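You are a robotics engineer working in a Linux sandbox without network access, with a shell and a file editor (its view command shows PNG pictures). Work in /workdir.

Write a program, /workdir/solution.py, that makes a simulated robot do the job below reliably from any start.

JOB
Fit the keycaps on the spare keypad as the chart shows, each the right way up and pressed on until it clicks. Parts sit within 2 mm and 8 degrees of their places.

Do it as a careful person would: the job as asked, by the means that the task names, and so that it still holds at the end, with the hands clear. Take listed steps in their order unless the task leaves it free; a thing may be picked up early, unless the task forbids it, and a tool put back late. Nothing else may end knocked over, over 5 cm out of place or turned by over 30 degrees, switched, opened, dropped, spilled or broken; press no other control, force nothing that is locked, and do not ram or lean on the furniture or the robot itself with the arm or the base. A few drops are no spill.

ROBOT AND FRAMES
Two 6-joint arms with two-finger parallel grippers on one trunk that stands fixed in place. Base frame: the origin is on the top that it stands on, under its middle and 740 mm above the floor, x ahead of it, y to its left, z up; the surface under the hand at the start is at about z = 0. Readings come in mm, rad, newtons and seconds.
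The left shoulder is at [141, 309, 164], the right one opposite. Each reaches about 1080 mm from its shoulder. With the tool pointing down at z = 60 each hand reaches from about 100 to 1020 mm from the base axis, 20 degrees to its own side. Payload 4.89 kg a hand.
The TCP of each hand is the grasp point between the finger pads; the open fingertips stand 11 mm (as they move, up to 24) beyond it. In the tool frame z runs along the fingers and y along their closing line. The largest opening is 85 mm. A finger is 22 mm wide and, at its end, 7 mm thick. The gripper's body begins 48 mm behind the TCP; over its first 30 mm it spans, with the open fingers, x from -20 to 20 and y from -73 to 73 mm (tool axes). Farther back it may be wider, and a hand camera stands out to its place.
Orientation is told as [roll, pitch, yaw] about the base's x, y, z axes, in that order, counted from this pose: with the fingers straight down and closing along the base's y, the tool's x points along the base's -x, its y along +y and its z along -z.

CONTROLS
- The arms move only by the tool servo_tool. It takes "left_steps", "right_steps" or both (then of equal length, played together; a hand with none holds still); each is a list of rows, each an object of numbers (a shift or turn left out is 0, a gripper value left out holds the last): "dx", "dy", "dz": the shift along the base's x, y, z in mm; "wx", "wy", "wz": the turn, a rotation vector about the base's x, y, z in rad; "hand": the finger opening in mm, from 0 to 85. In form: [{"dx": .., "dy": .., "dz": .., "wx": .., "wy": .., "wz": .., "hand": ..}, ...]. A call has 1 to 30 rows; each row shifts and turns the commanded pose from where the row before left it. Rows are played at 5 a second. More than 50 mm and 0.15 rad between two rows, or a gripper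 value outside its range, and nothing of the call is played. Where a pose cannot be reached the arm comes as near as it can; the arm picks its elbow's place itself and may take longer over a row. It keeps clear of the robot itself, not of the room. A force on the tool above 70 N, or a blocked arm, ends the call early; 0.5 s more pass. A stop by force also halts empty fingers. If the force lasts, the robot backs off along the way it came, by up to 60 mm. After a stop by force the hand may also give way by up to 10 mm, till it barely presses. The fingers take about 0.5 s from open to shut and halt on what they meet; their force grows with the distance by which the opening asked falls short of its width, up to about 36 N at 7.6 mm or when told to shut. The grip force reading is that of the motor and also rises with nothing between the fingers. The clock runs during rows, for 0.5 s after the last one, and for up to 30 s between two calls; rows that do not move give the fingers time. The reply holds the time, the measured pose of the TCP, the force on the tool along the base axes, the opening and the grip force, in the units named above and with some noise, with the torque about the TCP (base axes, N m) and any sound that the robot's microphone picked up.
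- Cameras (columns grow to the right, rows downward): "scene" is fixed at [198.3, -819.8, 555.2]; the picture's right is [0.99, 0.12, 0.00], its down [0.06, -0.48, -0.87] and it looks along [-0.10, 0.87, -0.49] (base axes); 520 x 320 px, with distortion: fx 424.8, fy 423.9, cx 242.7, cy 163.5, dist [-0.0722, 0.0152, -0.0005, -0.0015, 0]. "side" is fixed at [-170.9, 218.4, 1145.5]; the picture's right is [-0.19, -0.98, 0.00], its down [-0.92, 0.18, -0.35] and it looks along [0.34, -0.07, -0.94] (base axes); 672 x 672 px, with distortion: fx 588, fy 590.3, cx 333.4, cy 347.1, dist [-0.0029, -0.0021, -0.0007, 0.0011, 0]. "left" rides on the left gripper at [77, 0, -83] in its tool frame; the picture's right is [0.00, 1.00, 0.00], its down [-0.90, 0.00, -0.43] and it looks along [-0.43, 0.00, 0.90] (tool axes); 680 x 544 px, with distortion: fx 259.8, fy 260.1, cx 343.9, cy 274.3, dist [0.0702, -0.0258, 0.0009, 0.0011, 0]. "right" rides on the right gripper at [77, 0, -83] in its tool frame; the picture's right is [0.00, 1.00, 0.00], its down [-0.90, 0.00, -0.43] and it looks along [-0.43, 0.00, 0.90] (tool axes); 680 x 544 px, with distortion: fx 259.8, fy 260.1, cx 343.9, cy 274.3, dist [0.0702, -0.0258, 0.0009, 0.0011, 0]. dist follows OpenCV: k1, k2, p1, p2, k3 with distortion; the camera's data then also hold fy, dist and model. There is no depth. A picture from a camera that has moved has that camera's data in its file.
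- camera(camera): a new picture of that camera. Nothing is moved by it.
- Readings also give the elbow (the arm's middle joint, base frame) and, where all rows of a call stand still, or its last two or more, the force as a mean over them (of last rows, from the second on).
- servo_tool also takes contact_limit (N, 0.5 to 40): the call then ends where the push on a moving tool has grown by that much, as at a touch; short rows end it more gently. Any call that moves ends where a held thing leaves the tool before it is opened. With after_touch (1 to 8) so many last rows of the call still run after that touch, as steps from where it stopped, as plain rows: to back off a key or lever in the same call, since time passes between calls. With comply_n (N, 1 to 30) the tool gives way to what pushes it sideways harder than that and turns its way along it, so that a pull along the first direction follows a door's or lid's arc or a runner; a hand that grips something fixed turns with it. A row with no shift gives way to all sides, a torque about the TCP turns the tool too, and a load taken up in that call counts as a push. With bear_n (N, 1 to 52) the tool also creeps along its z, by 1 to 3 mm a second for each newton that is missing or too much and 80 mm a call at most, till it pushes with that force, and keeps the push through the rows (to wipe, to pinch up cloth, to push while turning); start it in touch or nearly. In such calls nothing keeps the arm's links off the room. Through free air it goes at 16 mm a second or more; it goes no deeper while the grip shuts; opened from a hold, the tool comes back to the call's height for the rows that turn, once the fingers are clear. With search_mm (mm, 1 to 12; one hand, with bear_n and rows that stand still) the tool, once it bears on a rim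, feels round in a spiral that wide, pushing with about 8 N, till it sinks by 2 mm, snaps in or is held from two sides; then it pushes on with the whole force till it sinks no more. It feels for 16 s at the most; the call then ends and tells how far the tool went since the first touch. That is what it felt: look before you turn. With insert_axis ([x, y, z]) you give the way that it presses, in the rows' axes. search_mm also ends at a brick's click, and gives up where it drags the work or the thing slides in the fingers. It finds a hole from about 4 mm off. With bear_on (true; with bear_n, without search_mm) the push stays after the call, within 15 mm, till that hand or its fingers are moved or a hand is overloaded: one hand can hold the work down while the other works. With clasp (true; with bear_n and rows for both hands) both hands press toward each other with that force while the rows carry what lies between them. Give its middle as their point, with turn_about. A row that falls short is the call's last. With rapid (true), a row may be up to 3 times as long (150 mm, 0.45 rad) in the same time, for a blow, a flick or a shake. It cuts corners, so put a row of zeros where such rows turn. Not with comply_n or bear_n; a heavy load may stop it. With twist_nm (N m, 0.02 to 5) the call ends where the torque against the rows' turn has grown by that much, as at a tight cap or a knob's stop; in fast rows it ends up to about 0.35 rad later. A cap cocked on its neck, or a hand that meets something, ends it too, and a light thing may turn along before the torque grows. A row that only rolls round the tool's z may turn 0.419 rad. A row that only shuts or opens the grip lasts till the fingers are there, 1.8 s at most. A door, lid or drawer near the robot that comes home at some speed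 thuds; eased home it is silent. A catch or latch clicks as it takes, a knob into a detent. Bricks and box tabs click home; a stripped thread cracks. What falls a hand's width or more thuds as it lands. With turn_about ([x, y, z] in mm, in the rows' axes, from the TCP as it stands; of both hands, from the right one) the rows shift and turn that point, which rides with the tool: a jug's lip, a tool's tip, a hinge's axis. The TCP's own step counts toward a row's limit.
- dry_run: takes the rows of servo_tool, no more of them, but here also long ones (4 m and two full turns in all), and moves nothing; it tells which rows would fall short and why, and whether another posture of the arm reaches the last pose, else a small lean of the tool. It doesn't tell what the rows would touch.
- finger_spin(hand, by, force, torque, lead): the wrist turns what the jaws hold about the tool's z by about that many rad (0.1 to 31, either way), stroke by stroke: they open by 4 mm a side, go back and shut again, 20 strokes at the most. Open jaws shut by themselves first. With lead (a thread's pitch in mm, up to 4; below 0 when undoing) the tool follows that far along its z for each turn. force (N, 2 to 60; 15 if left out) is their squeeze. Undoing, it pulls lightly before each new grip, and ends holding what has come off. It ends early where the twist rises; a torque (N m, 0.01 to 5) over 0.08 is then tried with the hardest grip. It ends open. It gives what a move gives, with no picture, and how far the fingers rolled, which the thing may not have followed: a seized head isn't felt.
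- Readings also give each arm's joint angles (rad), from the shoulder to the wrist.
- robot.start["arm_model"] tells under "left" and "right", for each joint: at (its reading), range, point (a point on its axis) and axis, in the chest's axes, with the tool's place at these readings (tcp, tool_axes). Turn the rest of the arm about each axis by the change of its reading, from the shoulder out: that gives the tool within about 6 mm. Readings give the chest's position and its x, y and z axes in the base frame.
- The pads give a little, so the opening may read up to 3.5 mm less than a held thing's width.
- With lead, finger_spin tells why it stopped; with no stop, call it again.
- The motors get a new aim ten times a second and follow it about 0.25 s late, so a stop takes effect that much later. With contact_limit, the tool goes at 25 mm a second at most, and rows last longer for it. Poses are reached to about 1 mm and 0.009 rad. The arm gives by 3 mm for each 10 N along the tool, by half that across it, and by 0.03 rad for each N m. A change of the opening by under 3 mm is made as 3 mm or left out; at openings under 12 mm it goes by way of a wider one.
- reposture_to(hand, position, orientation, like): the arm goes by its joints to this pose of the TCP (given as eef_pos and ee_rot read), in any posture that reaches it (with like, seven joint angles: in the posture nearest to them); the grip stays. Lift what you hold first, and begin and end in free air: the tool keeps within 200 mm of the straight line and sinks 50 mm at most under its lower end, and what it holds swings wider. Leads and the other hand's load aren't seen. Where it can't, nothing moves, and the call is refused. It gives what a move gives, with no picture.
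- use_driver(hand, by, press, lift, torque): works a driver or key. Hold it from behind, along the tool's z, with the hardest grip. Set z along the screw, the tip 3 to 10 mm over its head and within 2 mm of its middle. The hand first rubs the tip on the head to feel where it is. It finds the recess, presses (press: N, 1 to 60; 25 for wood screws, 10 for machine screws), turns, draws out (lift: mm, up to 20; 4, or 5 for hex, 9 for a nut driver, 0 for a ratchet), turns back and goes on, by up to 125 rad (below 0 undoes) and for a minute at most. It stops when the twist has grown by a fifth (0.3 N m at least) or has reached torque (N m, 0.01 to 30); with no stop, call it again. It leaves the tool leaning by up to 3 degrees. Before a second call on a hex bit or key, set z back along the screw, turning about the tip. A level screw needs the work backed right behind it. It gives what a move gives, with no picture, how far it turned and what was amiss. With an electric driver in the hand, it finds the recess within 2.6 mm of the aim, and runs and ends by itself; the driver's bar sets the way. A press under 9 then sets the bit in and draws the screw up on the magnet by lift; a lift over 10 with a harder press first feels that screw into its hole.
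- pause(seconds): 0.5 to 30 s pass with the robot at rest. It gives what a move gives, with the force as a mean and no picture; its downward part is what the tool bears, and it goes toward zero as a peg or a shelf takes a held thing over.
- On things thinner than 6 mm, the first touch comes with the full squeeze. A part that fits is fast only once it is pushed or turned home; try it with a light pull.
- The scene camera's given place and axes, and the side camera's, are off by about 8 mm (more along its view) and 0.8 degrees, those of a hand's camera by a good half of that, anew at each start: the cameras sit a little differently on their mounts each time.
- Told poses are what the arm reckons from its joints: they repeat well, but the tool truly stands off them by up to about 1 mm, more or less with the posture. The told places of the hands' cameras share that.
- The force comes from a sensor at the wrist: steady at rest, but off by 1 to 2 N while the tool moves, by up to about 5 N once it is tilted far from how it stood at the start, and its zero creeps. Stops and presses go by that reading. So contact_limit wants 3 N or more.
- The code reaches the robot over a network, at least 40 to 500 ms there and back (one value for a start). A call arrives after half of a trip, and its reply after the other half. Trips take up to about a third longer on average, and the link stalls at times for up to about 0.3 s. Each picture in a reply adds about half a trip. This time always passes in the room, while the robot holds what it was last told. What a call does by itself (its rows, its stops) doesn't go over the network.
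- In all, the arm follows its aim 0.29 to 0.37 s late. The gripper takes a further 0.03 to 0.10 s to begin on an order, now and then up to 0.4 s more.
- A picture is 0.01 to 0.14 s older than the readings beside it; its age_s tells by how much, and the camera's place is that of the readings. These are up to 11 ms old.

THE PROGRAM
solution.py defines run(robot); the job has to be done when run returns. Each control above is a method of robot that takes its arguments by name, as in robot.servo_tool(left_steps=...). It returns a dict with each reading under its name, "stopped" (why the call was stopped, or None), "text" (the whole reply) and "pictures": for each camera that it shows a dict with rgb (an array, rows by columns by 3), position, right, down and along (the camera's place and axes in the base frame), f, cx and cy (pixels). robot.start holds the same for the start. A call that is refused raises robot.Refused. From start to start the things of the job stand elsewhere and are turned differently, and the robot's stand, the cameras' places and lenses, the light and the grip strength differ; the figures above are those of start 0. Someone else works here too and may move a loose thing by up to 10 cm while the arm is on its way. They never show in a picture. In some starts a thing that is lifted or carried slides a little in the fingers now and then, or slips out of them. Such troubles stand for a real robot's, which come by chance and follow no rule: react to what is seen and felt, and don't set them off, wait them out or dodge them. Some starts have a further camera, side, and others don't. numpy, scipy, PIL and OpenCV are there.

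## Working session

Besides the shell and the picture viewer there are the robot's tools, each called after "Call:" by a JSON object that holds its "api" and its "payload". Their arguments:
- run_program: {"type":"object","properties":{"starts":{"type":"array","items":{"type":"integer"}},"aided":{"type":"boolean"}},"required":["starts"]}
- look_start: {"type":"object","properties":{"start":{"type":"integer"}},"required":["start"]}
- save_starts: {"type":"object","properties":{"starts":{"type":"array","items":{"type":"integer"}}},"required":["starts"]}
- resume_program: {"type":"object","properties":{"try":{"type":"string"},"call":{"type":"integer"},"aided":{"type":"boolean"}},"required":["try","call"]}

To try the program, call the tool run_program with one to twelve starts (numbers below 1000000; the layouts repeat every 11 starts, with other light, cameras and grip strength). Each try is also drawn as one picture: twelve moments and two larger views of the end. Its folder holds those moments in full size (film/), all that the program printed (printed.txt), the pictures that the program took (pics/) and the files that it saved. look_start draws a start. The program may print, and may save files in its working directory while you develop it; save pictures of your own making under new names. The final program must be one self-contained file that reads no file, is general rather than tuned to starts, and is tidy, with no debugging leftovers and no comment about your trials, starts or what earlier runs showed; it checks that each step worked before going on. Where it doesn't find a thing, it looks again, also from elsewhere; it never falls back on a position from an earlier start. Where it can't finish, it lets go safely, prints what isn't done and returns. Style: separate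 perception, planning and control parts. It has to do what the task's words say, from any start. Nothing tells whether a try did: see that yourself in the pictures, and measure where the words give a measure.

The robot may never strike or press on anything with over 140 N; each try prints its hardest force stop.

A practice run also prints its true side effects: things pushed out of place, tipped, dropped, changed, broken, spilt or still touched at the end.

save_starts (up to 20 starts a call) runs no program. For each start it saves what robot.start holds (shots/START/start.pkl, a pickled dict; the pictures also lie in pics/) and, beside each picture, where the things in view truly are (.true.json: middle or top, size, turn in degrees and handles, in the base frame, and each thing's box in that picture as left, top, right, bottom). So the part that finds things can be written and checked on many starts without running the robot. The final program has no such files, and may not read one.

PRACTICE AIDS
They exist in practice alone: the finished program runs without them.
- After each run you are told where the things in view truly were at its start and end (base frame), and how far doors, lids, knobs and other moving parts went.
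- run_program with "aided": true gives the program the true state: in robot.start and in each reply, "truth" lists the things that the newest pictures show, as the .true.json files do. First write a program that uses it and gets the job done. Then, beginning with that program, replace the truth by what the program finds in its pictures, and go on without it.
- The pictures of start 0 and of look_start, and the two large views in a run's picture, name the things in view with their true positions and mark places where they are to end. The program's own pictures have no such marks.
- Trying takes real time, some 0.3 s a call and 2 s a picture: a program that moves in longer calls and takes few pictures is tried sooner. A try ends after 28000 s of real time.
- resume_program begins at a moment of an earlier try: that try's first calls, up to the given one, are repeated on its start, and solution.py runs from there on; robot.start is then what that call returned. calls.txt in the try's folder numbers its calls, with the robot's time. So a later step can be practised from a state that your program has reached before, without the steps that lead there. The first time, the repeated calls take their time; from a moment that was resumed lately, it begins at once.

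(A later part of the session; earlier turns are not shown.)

View /workdir/tmp/b.png

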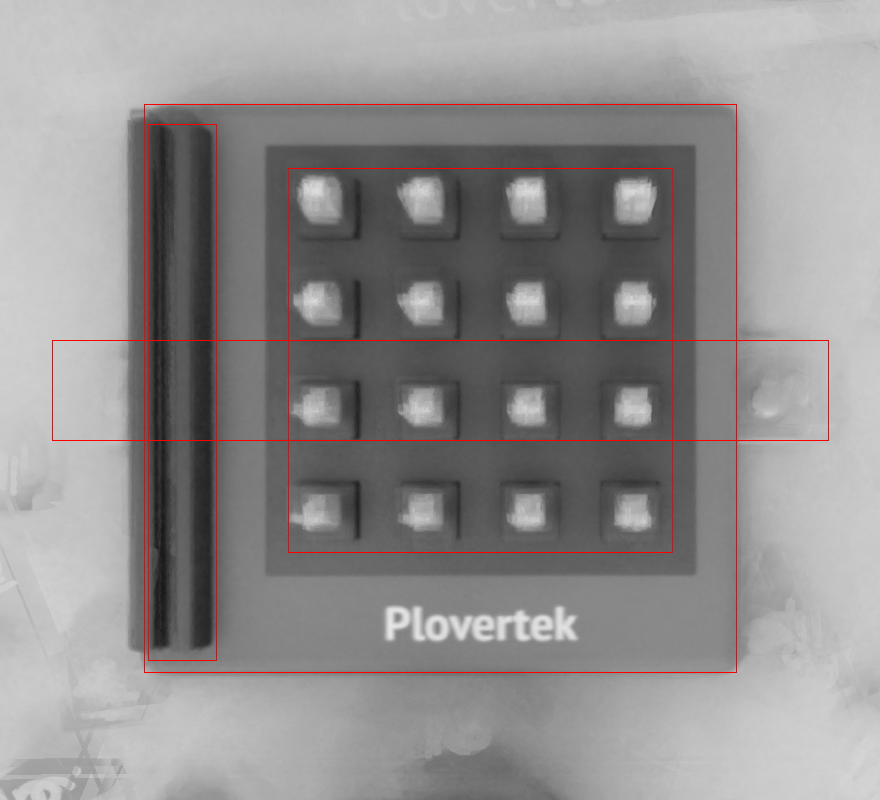

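```bash
cd /workdir; wc -l src/*.py; cat src/a_head.py src/b1_view.py; cut -c1-200 src/b2_legends.py | head -80
```

```text
  158 src/a_head.py
   98 src/b1_view.py
   55 src/b2_legends.py
   87 src/b3_keypad.py
   46 src/b4_chart.py
   88 src/b5_caps.py
   72 src/b6_scene.py
  296 src/c_plan.py
  133 src/d_control.py
  347 src/e_job.py
 1380 total
"""Fit the loose keycaps on the spare keypad as its chart shows.

Units are mm, rad and N, in the robot's base frame unless said otherwise.
A pose is a tool's [x, y, z, roll, pitch, yaw]; a frame is a 4x4 matrix.
The frames of the keypad and of a cap have x to the reader's right, y away
from the reader and z up.
"""
import base64
import copy
import functools
import itertools
from dataclasses import dataclass

import cv2
import numpy as np
from scipy.ndimage import map_coordinates
from scipy.optimize import least_squares, linear_sum_assignment
from scipy.sparse.csgraph import dijkstra
from scipy.spatial.transform import Rotation
from scipy.special import ndtr

# =============================================================================
# The parts
# =============================================================================

NAMES = ("0", "1", "2", "3", "4", "5", "6", "7", "8", "9", "00", "CLR", "DEL", "ENT")
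PITCH = 25.0
CAP_WIDTH = 20.0
CAP_HEIGHT = 14.0
STEM_TOP = 36.0
FITTED_TOP = 40.0
KEYPAD_BOXES = (  # lowest and highest corner of the case, key field, card rail and screw tabs
    ((-84, -78, 0), (64, 64, 22)),
    ((-48, -48, 0), (48, 48, FITTED_TOP)),
    ((-83, -75, 0), (-66, 59, 30)),
    ((-107, -20, 0), (87, 5, 6)),
)
CHART_WIDTH, CHART_LENGTH, CHART_FOOT, CHART_LEAN = 420.0, 300.0, 5.0, np.radians(60)
CHART_PANEL = ((-193.5, 12.5), (51.0, 255.5))  # the dark picture of the keypad on the board
CHART_KEYS, CHART_PITCH = (-71.5, 140.0), 54.5  # middle and pitch of its keys

MIRROR = {"right": np.array([1.0, 1.0, 1.0]), "left": np.array([1.0, -1.0, 1.0])}
ARM_BASE = np.array([60.0, -420.0, 164.0])  # of the right arm; the left one is its mirror image
TIP_REACH = 23.4  # of nearly shut fingers beyond the TCP


def keys_spanned(name):
    """Columns and rows of stems that a cap covers."""
    return {"0": (2, 1), "ENT": (1, 2)}.get(name, (1, 1))


def cap_size(name):
    return np.append(CAP_WIDTH + PITCH * (np.array(keys_spanned(name)) - 1), CAP_HEIGHT)


def cell_offset(column, row):
    """Place of a cell, in pitches from the middle of the key field; row 0 is the far one."""
    return np.array([column - 1.5, 1.5 - row])


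# =============================================================================
# Geometry
# =============================================================================

TOOL_DOWN = np.diag([-1.0, 1.0, -1.0])
SQUARE = np.array([[1.0, 1.0], [-1.0, 1.0], [-1.0, -1.0], [1.0, -1.0]])


def wrap(angle):
    return (angle + np.pi) % (2 * np.pi) - np.pi


def frame(position, axes=None):
    result = np.eye(4)
    result[:3, 3] = position
    if axes is not None:
        result[:3, :3] = axes
    return result


def level_frames(places):
    """Upright frames for rows of x, y, z and yaw."""
    frames = np.tile(np.eye(4), (len(places), 1, 1))
    frames[:, :3, 3] = places[:, :3]
    frames[:, :3, :3] = Rotation.from_rotvec(places[:, 3:] * [0, 0, 1]).as_matrix()
    return frames


def level_frame(x, y, z, yaw):
    return level_frames(np.array([[x, y, z, yaw]], float))[0]


def nudge(motion):
    """Frame of a shift and a rotation vector."""
    return frame(motion[:3], cv2.Rodrigues(np.array(motion[3:6], float))[0])


def apply(matrix, points):
    return np.asarray(points, float) @ matrix[:3, :3].T + matrix[:3, 3]


def inverse(matrix):
    return frame(-matrix[:3, 3] @ matrix[:3, :3], matrix[:3, :3].T)


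def yaw_of(matrix):
    return np.arctan2(matrix[1, 0], matrix[0, 0])


def tool_axes(poses):
    return Rotation.from_euler("xyz", np.asarray(poses)[..., 3:]).as_matrix() @ TOOL_DOWN


def tool_frame(pose):
    return frame(pose[:3], tool_axes(pose))


def tool_poses(frames):
    return np.hstack([frames[:, :3, 3], Rotation.from_matrix(frames[:, :3, :3] @ TOOL_DOWN).as_euler("xyz")])


def make_pose(x, y, z, yaw=0.0, pitch=0.0, roll=0.0):
    return np.array([x, y, z, roll, pitch, yaw], float)


def raised(pose, height):
    return pose + [0, 0, height, 0, 0, 0]


def backed(poses, distance):
    """Poses drawn back along the fingers."""
    return np.concatenate([poses[..., :3] - distance * tool_axes(poses)[..., 2], poses[..., 3:]], -1)


def grid(*axes):
    """All combinations of the given values, one to a row."""
    return np.stack(np.meshgrid(*axes, indexing="ij"), -1).reshape(-1, len(axes)).astype(float)


def box_distance(points, low, high):
    """Signed distance from a box along the axes."""
    low, high = np.asarray(low, float), np.asarray(high, float)
    beyond = np.abs(points - (low + high) / 2) - (high - low) / 2
    return np.linalg.norm(np.maximum(beyond, 0), axis=-1) + np.minimum(beyond.max(-1), 0)


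def segment_distance(points, start, end):
    span, offset = end - start, points - start
    share = np.clip((offset * span).sum(-1) / (span * span).sum(-1), 0, 1)
    return np.linalg.norm(offset - share[..., None] * span, axis=-1)


def column_distance(points, x, y, radius, top):
    """Distance from an upright cylinder that stands on the table."""
    outward = np.hypot(points[..., 0] - x, points[..., 1] - y) - radius
    upward = points[..., 2] - top
    return np.hypot(np.maximum(outward, 0), np.maximum(upward, 0)) + np.minimum(np.maximum(outward, upward), 0)


# =============================================================================
# Perception
# =============================================================================

CAMERA_IN_TOOL = frame((77, 0, -83), np.array([[0, 1, 0], [-0.903, 0, -0.43], [-0.43, 0, 0.903]]).T)
FOCAL_LENGTH, PICTURE_BLUR, FINGERTIP_ROW = 260.0, 0.8, 315  # pixels


class View:
    """A picture of a hand camera; mount is the correction to the camera's told place."""

    def __init__(self, picture, mount):
        self.light = picture["rgb"][..., 1].astype(np.float32)
        axes = np.array([picture["right"], picture["down"], picture["along"]], float).T
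        self.told = frame(picture["position"], Rotation.from_matrix(axes).as_matrix())
        self.frame = self.told @ mount
        self.focal = np.array([picture["f"], picture.get("fy", picture["f"])])
        self.centre = np.array([picture["cx"], picture["cy"]])
        self.distortion = picture.get("dist", np.zeros(5))

    def project(self, points, camera=None):
        """Columns and rows of points; those out of the lens's field fall far outside the picture."""
        local = apply(inverse(self.frame if camera is None else camera), points)
        depth = np.maximum(local[..., 2], 1e-3)
        x, y = local[..., 0] / depth, local[..., 1] / depth
        k1, k2, p1, p2, k3 = self.distortion
        r2 = np.minimum(x * x + y * y, 2.6)
        radial = 1 + r2 * (k1 + r2 * (k2 + r2 * k3))
        bent = [x * radial + 2 * p1 * x * y + p2 * (r2 + 2 * x * x), y * radial + p1 * (r2 + 2 * y * y) + 2 * p2 * x * y]
        return np.clip(np.stack(bent, -1), -9, 9) * self.focal + self.centre

    def sample(self, points):
        """Lightness at points, NaN outside the picture."""
        pixels = self.project(points)
        return map_coordinates(self.light, [pixels[..., 1], pixels[..., 0]], order=1, cval=np.nan)

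    def pixel_size(self, point):
        """Length on a level face at the point that one pixel covers, in the coarser direction."""
        steps = self.project(point + np.eye(3)[:2]) - self.project(point)
        return 1 / max(np.linalg.svd(steps, compute_uv=False)[1], 1e-3)

    def blurred(self, pixels):
        view = copy.copy(self)
        view.light = cv2.GaussianBlur(self.light, (0, 0), pixels)
        return view


def in_free_field(camera, points):
    """Which points a hand camera at that frame shows clear of the fingers and the picture's edges."""
    x, y, depth = np.moveaxis(apply(inverse(camera), points), -1, 0)
    return (np.abs(x) < 1.1 * depth) & (y > -0.9 * depth) & (y < 0.1 * depth)


def standardised(values):
    """Rows of values with mean 0 and length 1; NaN counts as the mean."""
    known = ~np.isnan(values)
    values = np.where(known, values, 0)
    values = known * (values - values.sum(-1, keepdims=True) / np.maximum(known.sum(-1, keepdims=True), 1))
    return values / (np.linalg.norm(values, axis=-1, keepdims=True) + 1e-6)


class Pattern:
    """Points of a thing in its own frame, and how light each of them looks."""

    def __init__(self, points, shades):
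        self.points, self.shades = np.asarray(points, float), standardised(np.asarray(shades, float))

    @classmethod
    def of_groups(cls, *groups):
        return cls(np.vstack([points for points, _ in groups]),
                   np.concatenate([np.full(len(points), shade) for points, shade in groups]))

    def scores(self, view, frames):
        """Correlation with the picture if the thing stood at each of the frames."""
        chunks = np.array_split(frames, 1 + len(frames) * len(self.points) // 300_000)
        placed = (self.points @ chunk[:, :3, :3].transpose(0, 2, 1) + chunk[:, None, :3, 3] for chunk in chunks)
        return np.concatenate([standardised(view.sample(points)) @ self.shades for points in placed])

    def search(self, view, frames):
        scores = self.scores(view, frames)
        return frames[scores.argmax()], scores.max()

    def refine(self, views, start, free):
        """Best frame near the start and its correlation; free lists the shifts (0-2) and turns (3-5) to vary."""
        def moved(values):
            motion = np.zeros(6)
            motion[list(free)] = values - 1
            return start @ nudge(motion * [1, 1, 1, 0.1, 0.1, 0.1])

        def misfit(values):
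            points = apply(moved(values), self.points)
            return np.concatenate([standardised(view.sample(points)) - self.shades for view in views])

        fit = least_squares(misfit, np.ones(len(free)), diff_step=0.02, xtol=2e-3, ftol=1e-4, max_nfev=25)
        return moved(fit.x), 1 - fit.cost / len(views)


# ---- The legends ----

# One-bit PNG of the legends side by side, in the order of NAMES: 18 mm square each, 6 pixels to the mm.
LEGEND_SHEET = """
iVBORw0KGgoAAAANSUhEUgAABegAAABsAQAAAAA5pG9ZAAAI7klEQVR42u1bTYrkyBX+Qil3alF0aVmLgZRvUDsPGLrkE/gKdYReDmYgA3vhXnnmAoa+
yahMg2fnOoAXwjSmluqmwKpGqTcLKaX3QvGkUFfT44UeVJLKULz/v3hSARtssMEGG6yCY/H1aN1YdnFZPx/hnhohi+VL1fDdEBGV7MbDeHFDRFwFlwOO
SyJi+CUtIvsMviMAwBV2/EeO8Dtc6Ltv0+Fr7iy9zj10JrT2wO2zub8FmN4MY8VYKZgDibZgRg2kjsScVgJcPZt7C2Q+PQEvIARzQLf6i7k9I61rdmcX
D1Ss5d5IDV1I5XDBHAXreK+0XZJWPiLZFd8B2OPbtdxH0ge4qdOp6f1GwsQ/BLR8TyKMZ8862wO4mrGawkDc//XAtZZ9pkeqPiVoGRbv171TGbuS+0Tq
MQ8NzRjrfSqZUM8GqjlQTMkvRq2WLnxMlgFiTc3fLHpcp/h15o7Ozm38uMvJjqCckABv/SvpRC8pi+ZoLswU7jPczfnDIA4dTcY9WqeT4jTcVwEAawju
uF89pd5oXuc5eT5yJXBUJ375Z7lZ2Phk/pCzlUeFYIY8Zyb6+ZHRixGvk6HjnriHXIsb3n+SxAlKeDfSp+6Hbx+MMRibJUELRTtw/hFAgved7ffh3Oct
qpEVwVP9VrZReaulRdEs5hKLEZm/4iio99QEP9gIwN87pHXTdXRlQH/cYD9WaHL6viNXN9WiQRyvjpwnUCvT2Ij9psHlgPBAwLHpO1HctDgQbloAe2r3
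FXCgBsCBKhiial94dW+buVRdaItmJt23Wl7OhZVGxaSdR/V+lXR/GXYAMrxEBCRJBmBHVLwC6gNRM+BtGKVmzk51UKPg4IjVFa6cygwdRSq9U+opMx3G
iHEwJpAHaOUJkXDamWiqw6tExDqhrJOBtUm5Z3tuTcduNI04zERKzBfjmdsqrT0o3F3loLzaY5leqdP6W3Lrt2F6SoL6H48GrJL8pUfZsyatEzhOXcyZ
2YzTy842eUVIqU3C+gk4PA5sGXy4YETukHCHLpEBFdB6Io9Orm2JM8xFmzlRW1V1ERLyB37D9v7YOfNdDgBFBpxMdq7pOQB8SJ7ifnvFKXw/oytRarNW
86OJVWjRCjlPadEgfeeBVSxlTPWs92bGOUWpzfU+mlQUpWGylZ5U3Hj2177wq+dz9mIeFxe7ZsafZX/RLlEZNdHlroYVodpTBSmMeTuTR3ZWPU8yK1W4
zRqtXOeK9K0iXbQqMTiNQq2fxA+NarI0x3MhopH7KCieurtZpzSpu+NcKW/KndU6jUtbc/tlHnMmjYx/Mo7Pm3DdC/hWL0mxOuGz0grV6Ea8lW7DQoH5
QAD3rAONOZZ4/oSf+pNGK6W+XhiAZBPkMVPHat3v9IIqQ/DCv0CyXr98ueC21XBE6GSOd2QHbw7hvvannXTSUlj+RWCuxE12xGyc2HEuf2e9gZhTKPdG
DWIKThFar9wsT1ZKnyuWv+32RgGkK78nykahcIuvCR0TzteuYm4qtM7vG6iNwr/SOR5Lse12nvF8sbWuFk8YvgNJyw1on/htH2dmeLHDTqr7Xqq3d8wF
6uRzdE8m13unzLFS7rX/Du4EPPQAULIO+cVk8B100vh5IG0wSRdMcb9hD+RE8yyJFsGufopxOXhvE1ytUsXzI8DY2GsKA0Kl+FGCN4zo/QLxh0i1yDnn
LDWsVkkQh1a0xTykPwm34pUhpT+xdPQImk2b/55ir1k0LOs+c6IoFqEY+QWrdZ5aHqonfLTcmv1FfSbSmr7Q+tPeMvc5BYwXFs7bJJTB5tUw6XyaUOLa
nudRS7XFtgGjDS0he7ORbE15v1woSo3c7Ft8Zpc2p6dEC3emgLwOGMc1gzJtDgBxO9eCpHNtTvNsufKZH4zribE0ceZWvITl/kjr7kbxanxhqH1eVkzk
i8efrxpHyVVolxY2d52f3jDz2WrWpZN+6HD9DXZUA2UKIL/tavRLWAxPGs5RS8EnsnVK1SK90fEXZ/Ev/8PWbmwNUA1Dr3tnqqXoUUiHPc+qcSK2WhaL
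9y9xL2YisFXJ1P7poIBoKXen2kD1yZgIp5CcZebbKJ+prfND6a8mkTYgGGNez/BkA/NRpffAZ+2U0VkQcfKt3STVnFd51Mah2U5nONI0Gs03IuNBmVBG
nXSl3CwjsyLwc62N1ySQABXbWZZjn3Yqww+cDz3Zomm7o0/bmaHCyZjsH8D3OKVjr6U+L7CnUB+OxXfxjKhUHd3YQTv2J6Dq3yp7wqcnA+AOMfCO0m6a
xoi/GXVf6NXWLbUzKr0StyVaUoyFpqJzANa4LVoAd50jGbZfTw1Rz6MMzlwptde40LJfidtRxYWR6mB2tZFYYjOrAxrUeLWmM+n1UtwI22ZsneeLP95f
azY6/PBa8PvTyLLqKwBen5ltwoqDBw5E7NH8kb/8eUlEIzX3bdLjQMkQf0HgIK4uObtHgXBP55dVd0RU9Z/BEE07GTtpcy38o5nAA2WqH7mvBuItgKr/
XMf9zEQrW4PH8tRJgUm4HH8r+8913NchI8VzxioCmKp1bktXU/loqgKw69+qa1YcLGYah1a5ytyK1vgkK3oBVlTHjvt2RaSTnrsaNhARLLZOa1r7hLzH
CcA9Pq3lnlbEShvS3pO4yt3mvmKWeBwHoe8BPLpvqARErVVfQJzAo750L9zrXpe+9G0ik4E90F/B/duwSQfps7tG6vituBJ+LuOSVsSoxv0DnoImNrlL
rR6HYhwFHnDSjmE/8hvrj19kFlPIzDiY70aURjjv6LFB8d55FY8hvJHIOS2DDTbYYIMNNthggw20Fq2DahyBDJ2ZWNrrS5crl8p1uwTsKwCmfNd1yEYM
jVLeJ8ulRF9KVy5drdolBUsuiag9/B7rnnimv5ZzqIJNnuP6pz1LsGrs8+Ug+rpabL8m9+3/eb6J/GfntVD+6tyfJywqVF+O7OLsq3JnGeOuanl60P+D
7JGnZ1/u/WfZl4K/fJP+7TxGP5ZAXPaK2ddH+t9f//tqcWbxqrp4d3t+YXDXEW6wwQYbbLDBBhts8JnwCxuXUo9QbpOEAAAAAElFTkSuQmCC
"""
LEGENDS = dict(zip(NAMES, np.hsplit(
    cv2.imdecode(np.frombuffer(base64.b64decode(LEGEND_SHEET), np.uint8), cv2.IMREAD_GRAYSCALE) / 255.0, len(NAMES))))
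DARK_LEGENDS = ("DEL", "ENT")


def legend_shades(name, places, blur):
    """How light the top of a cap looks at places (x, y) when it is blurred by that many mm."""
    picture = cv2.GaussianBlur(LEGENDS[name], (0, 0), 6 * blur, borderType=cv2.BORDER_CONSTANT)
    ink = map_coordinates(picture, [53.5 - 6 * places[..., 1], 53.5 + 6 * places[..., 0]], order=1)
    return -ink if name in DARK_LEGENDS else ink


@functools.cache
def legend_pattern(name, blur, scale=1.0, height=CAP_HEIGHT / 2):
    axis = np.linspace(-8.4, 8.4, 33 if blur < 0.6 else 22)
    places = grid(axis, axis)
    return Pattern(np.column_stack([places * scale, np.full(len(places), height)]), legend_shades(name, places, blur))


def pattern_as_seen(name, view, point):
    return legend_pattern(name, round(min(PICTURE_BLUR * view.pixel_size(point), 1.5), 1))
```

```bash
cd /workdir; cat src/b3_keypad.py src/b4_chart.py
```

```text
# ---- The keypad ----

STEMS = np.column_stack([PITCH * grid(np.arange(4) - 1.5, np.arange(4) - 1.5), np.full(16, STEM_TOP)])
KEY_FIELD = Pattern.of_groups(
    (np.repeat(STEMS - [0, 0, 3], 3, axis=0), 1.0),
    (grid(PITCH * np.arange(-2, 3), PITCH * np.arange(-1.5, 2), [28]) * [0.97, 1, 1], 0.0),
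    (grid(PITCH * np.arange(-1.5, 2), PITCH * np.arange(-2, 3), [28]) * [1, 0.97, 1], 0.0),
)
LOGO = grid(np.arange(-20, 20.1, 0.5), np.arange(-68, -62.9, 1.0), [22])


def find_key_field(view, near, reach, turn):
    """Frame of the stems, but for quarter turns, sought within reach and turn of a frame; and its score."""
    shifts = np.arange(-reach, reach + 1, 4)
    frames = near @ level_frames(grid(shifts, shifts, [0], np.arange(-turn, turn + 0.01, 0.07)))
    coarse, _ = KEY_FIELD.search(view.blurred(2.5 / view.pixel_size(near[:3, 3])), frames)
    return KEY_FIELD.refine([view.blurred(2.0 / view.pixel_size(coarse[:3, 3]))], coarse, (0, 1, 2, 5))


def face_the_reader(views, keypad):
    """The quarter turn of the keypad's frame that has the maker's name on the reader's side."""
    turned = [keypad @ level_frame(0, 0, 0, k * np.pi / 2) for k in range(4)]

    def lettering(candidate):
        points = apply(candidate, LOGO)
        shown = [view.sample(points) for view in views if in_free_field(view.frame, points).all()]
        return np.median([np.percentile(light, 85) for light in shown]) if shown else 0

    return max(turned, key=lettering)


def stem_faces():
    """Corners of the top, the four bevels and the four sides of a stem, from the middle of its top."""
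    top, shoulder, foot = (np.column_stack([SQUARE * half, np.full(4, z)]) for half, z in ((2.54, 0), (4.1, -1.6), (4.1, -10)))
    walls = [[low[i], low[i - 3], high[i - 3], high[i]] for low, high in ((shoulder, top), (foot, shoulder)) for i in range(4)]
    return np.array([top] + walls)


def locate_stem(view, stem):
    """Pixel of a stem's top, found by fitting its shaded faces near the given frame; None if they do not fit."""
    quads = view.project(apply(stem, stem_faces()))
    edges = np.roll(quads, -1, 1) - quads
    facing = (quads[..., 0] * edges[..., 1] - quads[..., 1] * edges[..., 0]).sum(1) < -1
    quads, edges = quads[facing], edges[facing]
    inward = edges[..., ::-1] * [1, -1] / np.linalg.norm(edges, axis=-1, keepdims=True)
    (left, top), (right, bottom) = (quads.min((0, 1)) - 3).astype(int), (quads.max((0, 1)) + 5).astype(int)
    if min(left, top) < 0 or right > view.light.shape[1] or bottom > view.light.shape[0]:
        return None
    light = view.light[top:bottom, left:right]
    pixels = grid(range(top, bottom), range(left, right))[:, ::-1]
    shift = np.zeros(2)
    for _ in range(6):
        within = ndtr(((pixels[:, None, None] - quads - shift) * inward).sum(-1) / PICTURE_BLUR)
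        cover = np.clip(within[..., :2] + within[..., 2:] - 1, 0, 1).prod(-1)
        basis = np.column_stack([cover, np.ones(len(cover))])
        model = (basis @ np.linalg.lstsq(basis, light.ravel())[0]).reshape(light.shape)
        slopes = [slope.ravel() for slope in np.gradient(model)[::-1]]
        shift -= np.clip(np.linalg.lstsq(np.column_stack([basis, *slopes]), light.ravel())[0][-2:], -1.5, 1.5)
    return view.project(stem[:3, 3]) + shift if (light - model).std() < 0.25 * light.std() else None


def calibrate(views, keypad):
    """Frame of the keypad and correction of the camera's mount that explain the stems in all views, and the misfit."""
    sightings = []
    for view in views:
        field, score = find_key_field(view, keypad, 16, 0.07)
        if score > 0.7:
            shown = STEMS[in_free_field(view.frame, apply(field, STEMS))]
            found = [(stem, locate_stem(view, field @ frame(stem))) for stem in shown]
            found = [pair for pair in found if pair[1] is not None]
            if len(found) >= 6:
                sightings.append((view, *map(np.array, zip(*found))))
    if len(sightings) < 4:
        return keypad, np.eye(4), np.inf

    def unpack(values):
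        return level_frame(*values[:2], 0, values[2]), nudge(values[3:])

    def misfit(values):
        field, mount = unpack(values)
        return np.concatenate([(view.project(apply(field, stems), view.told @ mount) - pixels).ravel()
                               for view, stems, pixels in sightings])

    fit = least_squares(misfit, np.r_[keypad[:2, 3], yaw_of(keypad), np.zeros(6)], loss="soft_l1", f_scale=0.5, x_scale="jac")
    return *unpack(fit.x), np.abs(fit.fun).mean()


# ---- The chart ----

CHART_BOARD = frame((0, 0, CHART_FOOT)) @ nudge([0, 0, 0, CHART_LEAN, 0, 0])


def chart_pattern(spacing, band):
    """The light board and its dark panel within a band about their border, from the middle of the board's foot."""
    places = grid(np.arange(-204, 205, spacing), np.arange(5, CHART_LENGTH - 4, spacing), [0])
    outside = box_distance(places[:, :2], *CHART_PANEL)
    return Pattern(apply(CHART_BOARD, places[np.abs(outside) < band]), ndtr(outside[np.abs(outside) < band] / 2))


def find_chart(view):
    """Frame of the chart's board (x along its foot, y up its face), and the score."""
    frames = level_frames(grid(np.arange(200, 520, 14), np.arange(-350, 300, 14), [0], np.radians(np.arange(-130, -45, 6))))
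    foot, _ = chart_pattern(25, 200).search(view.blurred(6), frames)
    for blur, spacing, band in ((5, 6, 200), (1.5, 2, 6.5)):
        foot, score = chart_pattern(spacing, band).refine([view.blurred(blur)], foot, (0, 1, 5))
    return foot @ CHART_BOARD, score


def read_chart(view, board):
    """Column and row of the middle of each cap, and the score of the worst-read legend."""
    shifts = grid(np.arange(-6, 7, 1.5), np.arange(-6, 7, 1.5))

    def score(name, cell):
        middle = np.array(CHART_KEYS) + CHART_PITCH * cell_offset(*cell)
        frames = board @ level_frames(np.column_stack([middle + shifts, np.zeros((len(shifts), 2))]))
        return max(legend_pattern(name, 0.6, scale, 0.0).search(view, frames)[1] for scale in (2.2, 2.35, 2.5))

    cells, scores, free = {}, [], set(itertools.product(range(4), range(4)))
    small = [name for name in NAMES if keys_spanned(name) == (1, 1)]
    for name in (name for name in NAMES if name not in small):
        step = np.array(keys_spanned(name)) - 1
        pairs = [(cell, tuple(cell + step)) for cell in sorted(free) if tuple(cell + step) in free]
        best, pair = max((score(name, np.mean(pair, 0)), pair) for pair in pairs)
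        cells[name] = tuple(np.mean(pair, 0))
        scores.append(best)
        free -= set(pair)
    free = sorted(free)
    table = np.array([[score(name, cell) for cell in free] for name in small])
    rows, columns = linear_sum_assignment(-table)
    cells.update({small[row]: free[column] for row, column in zip(rows, columns)})
    return cells, min(*scores, *table[rows, columns])
```

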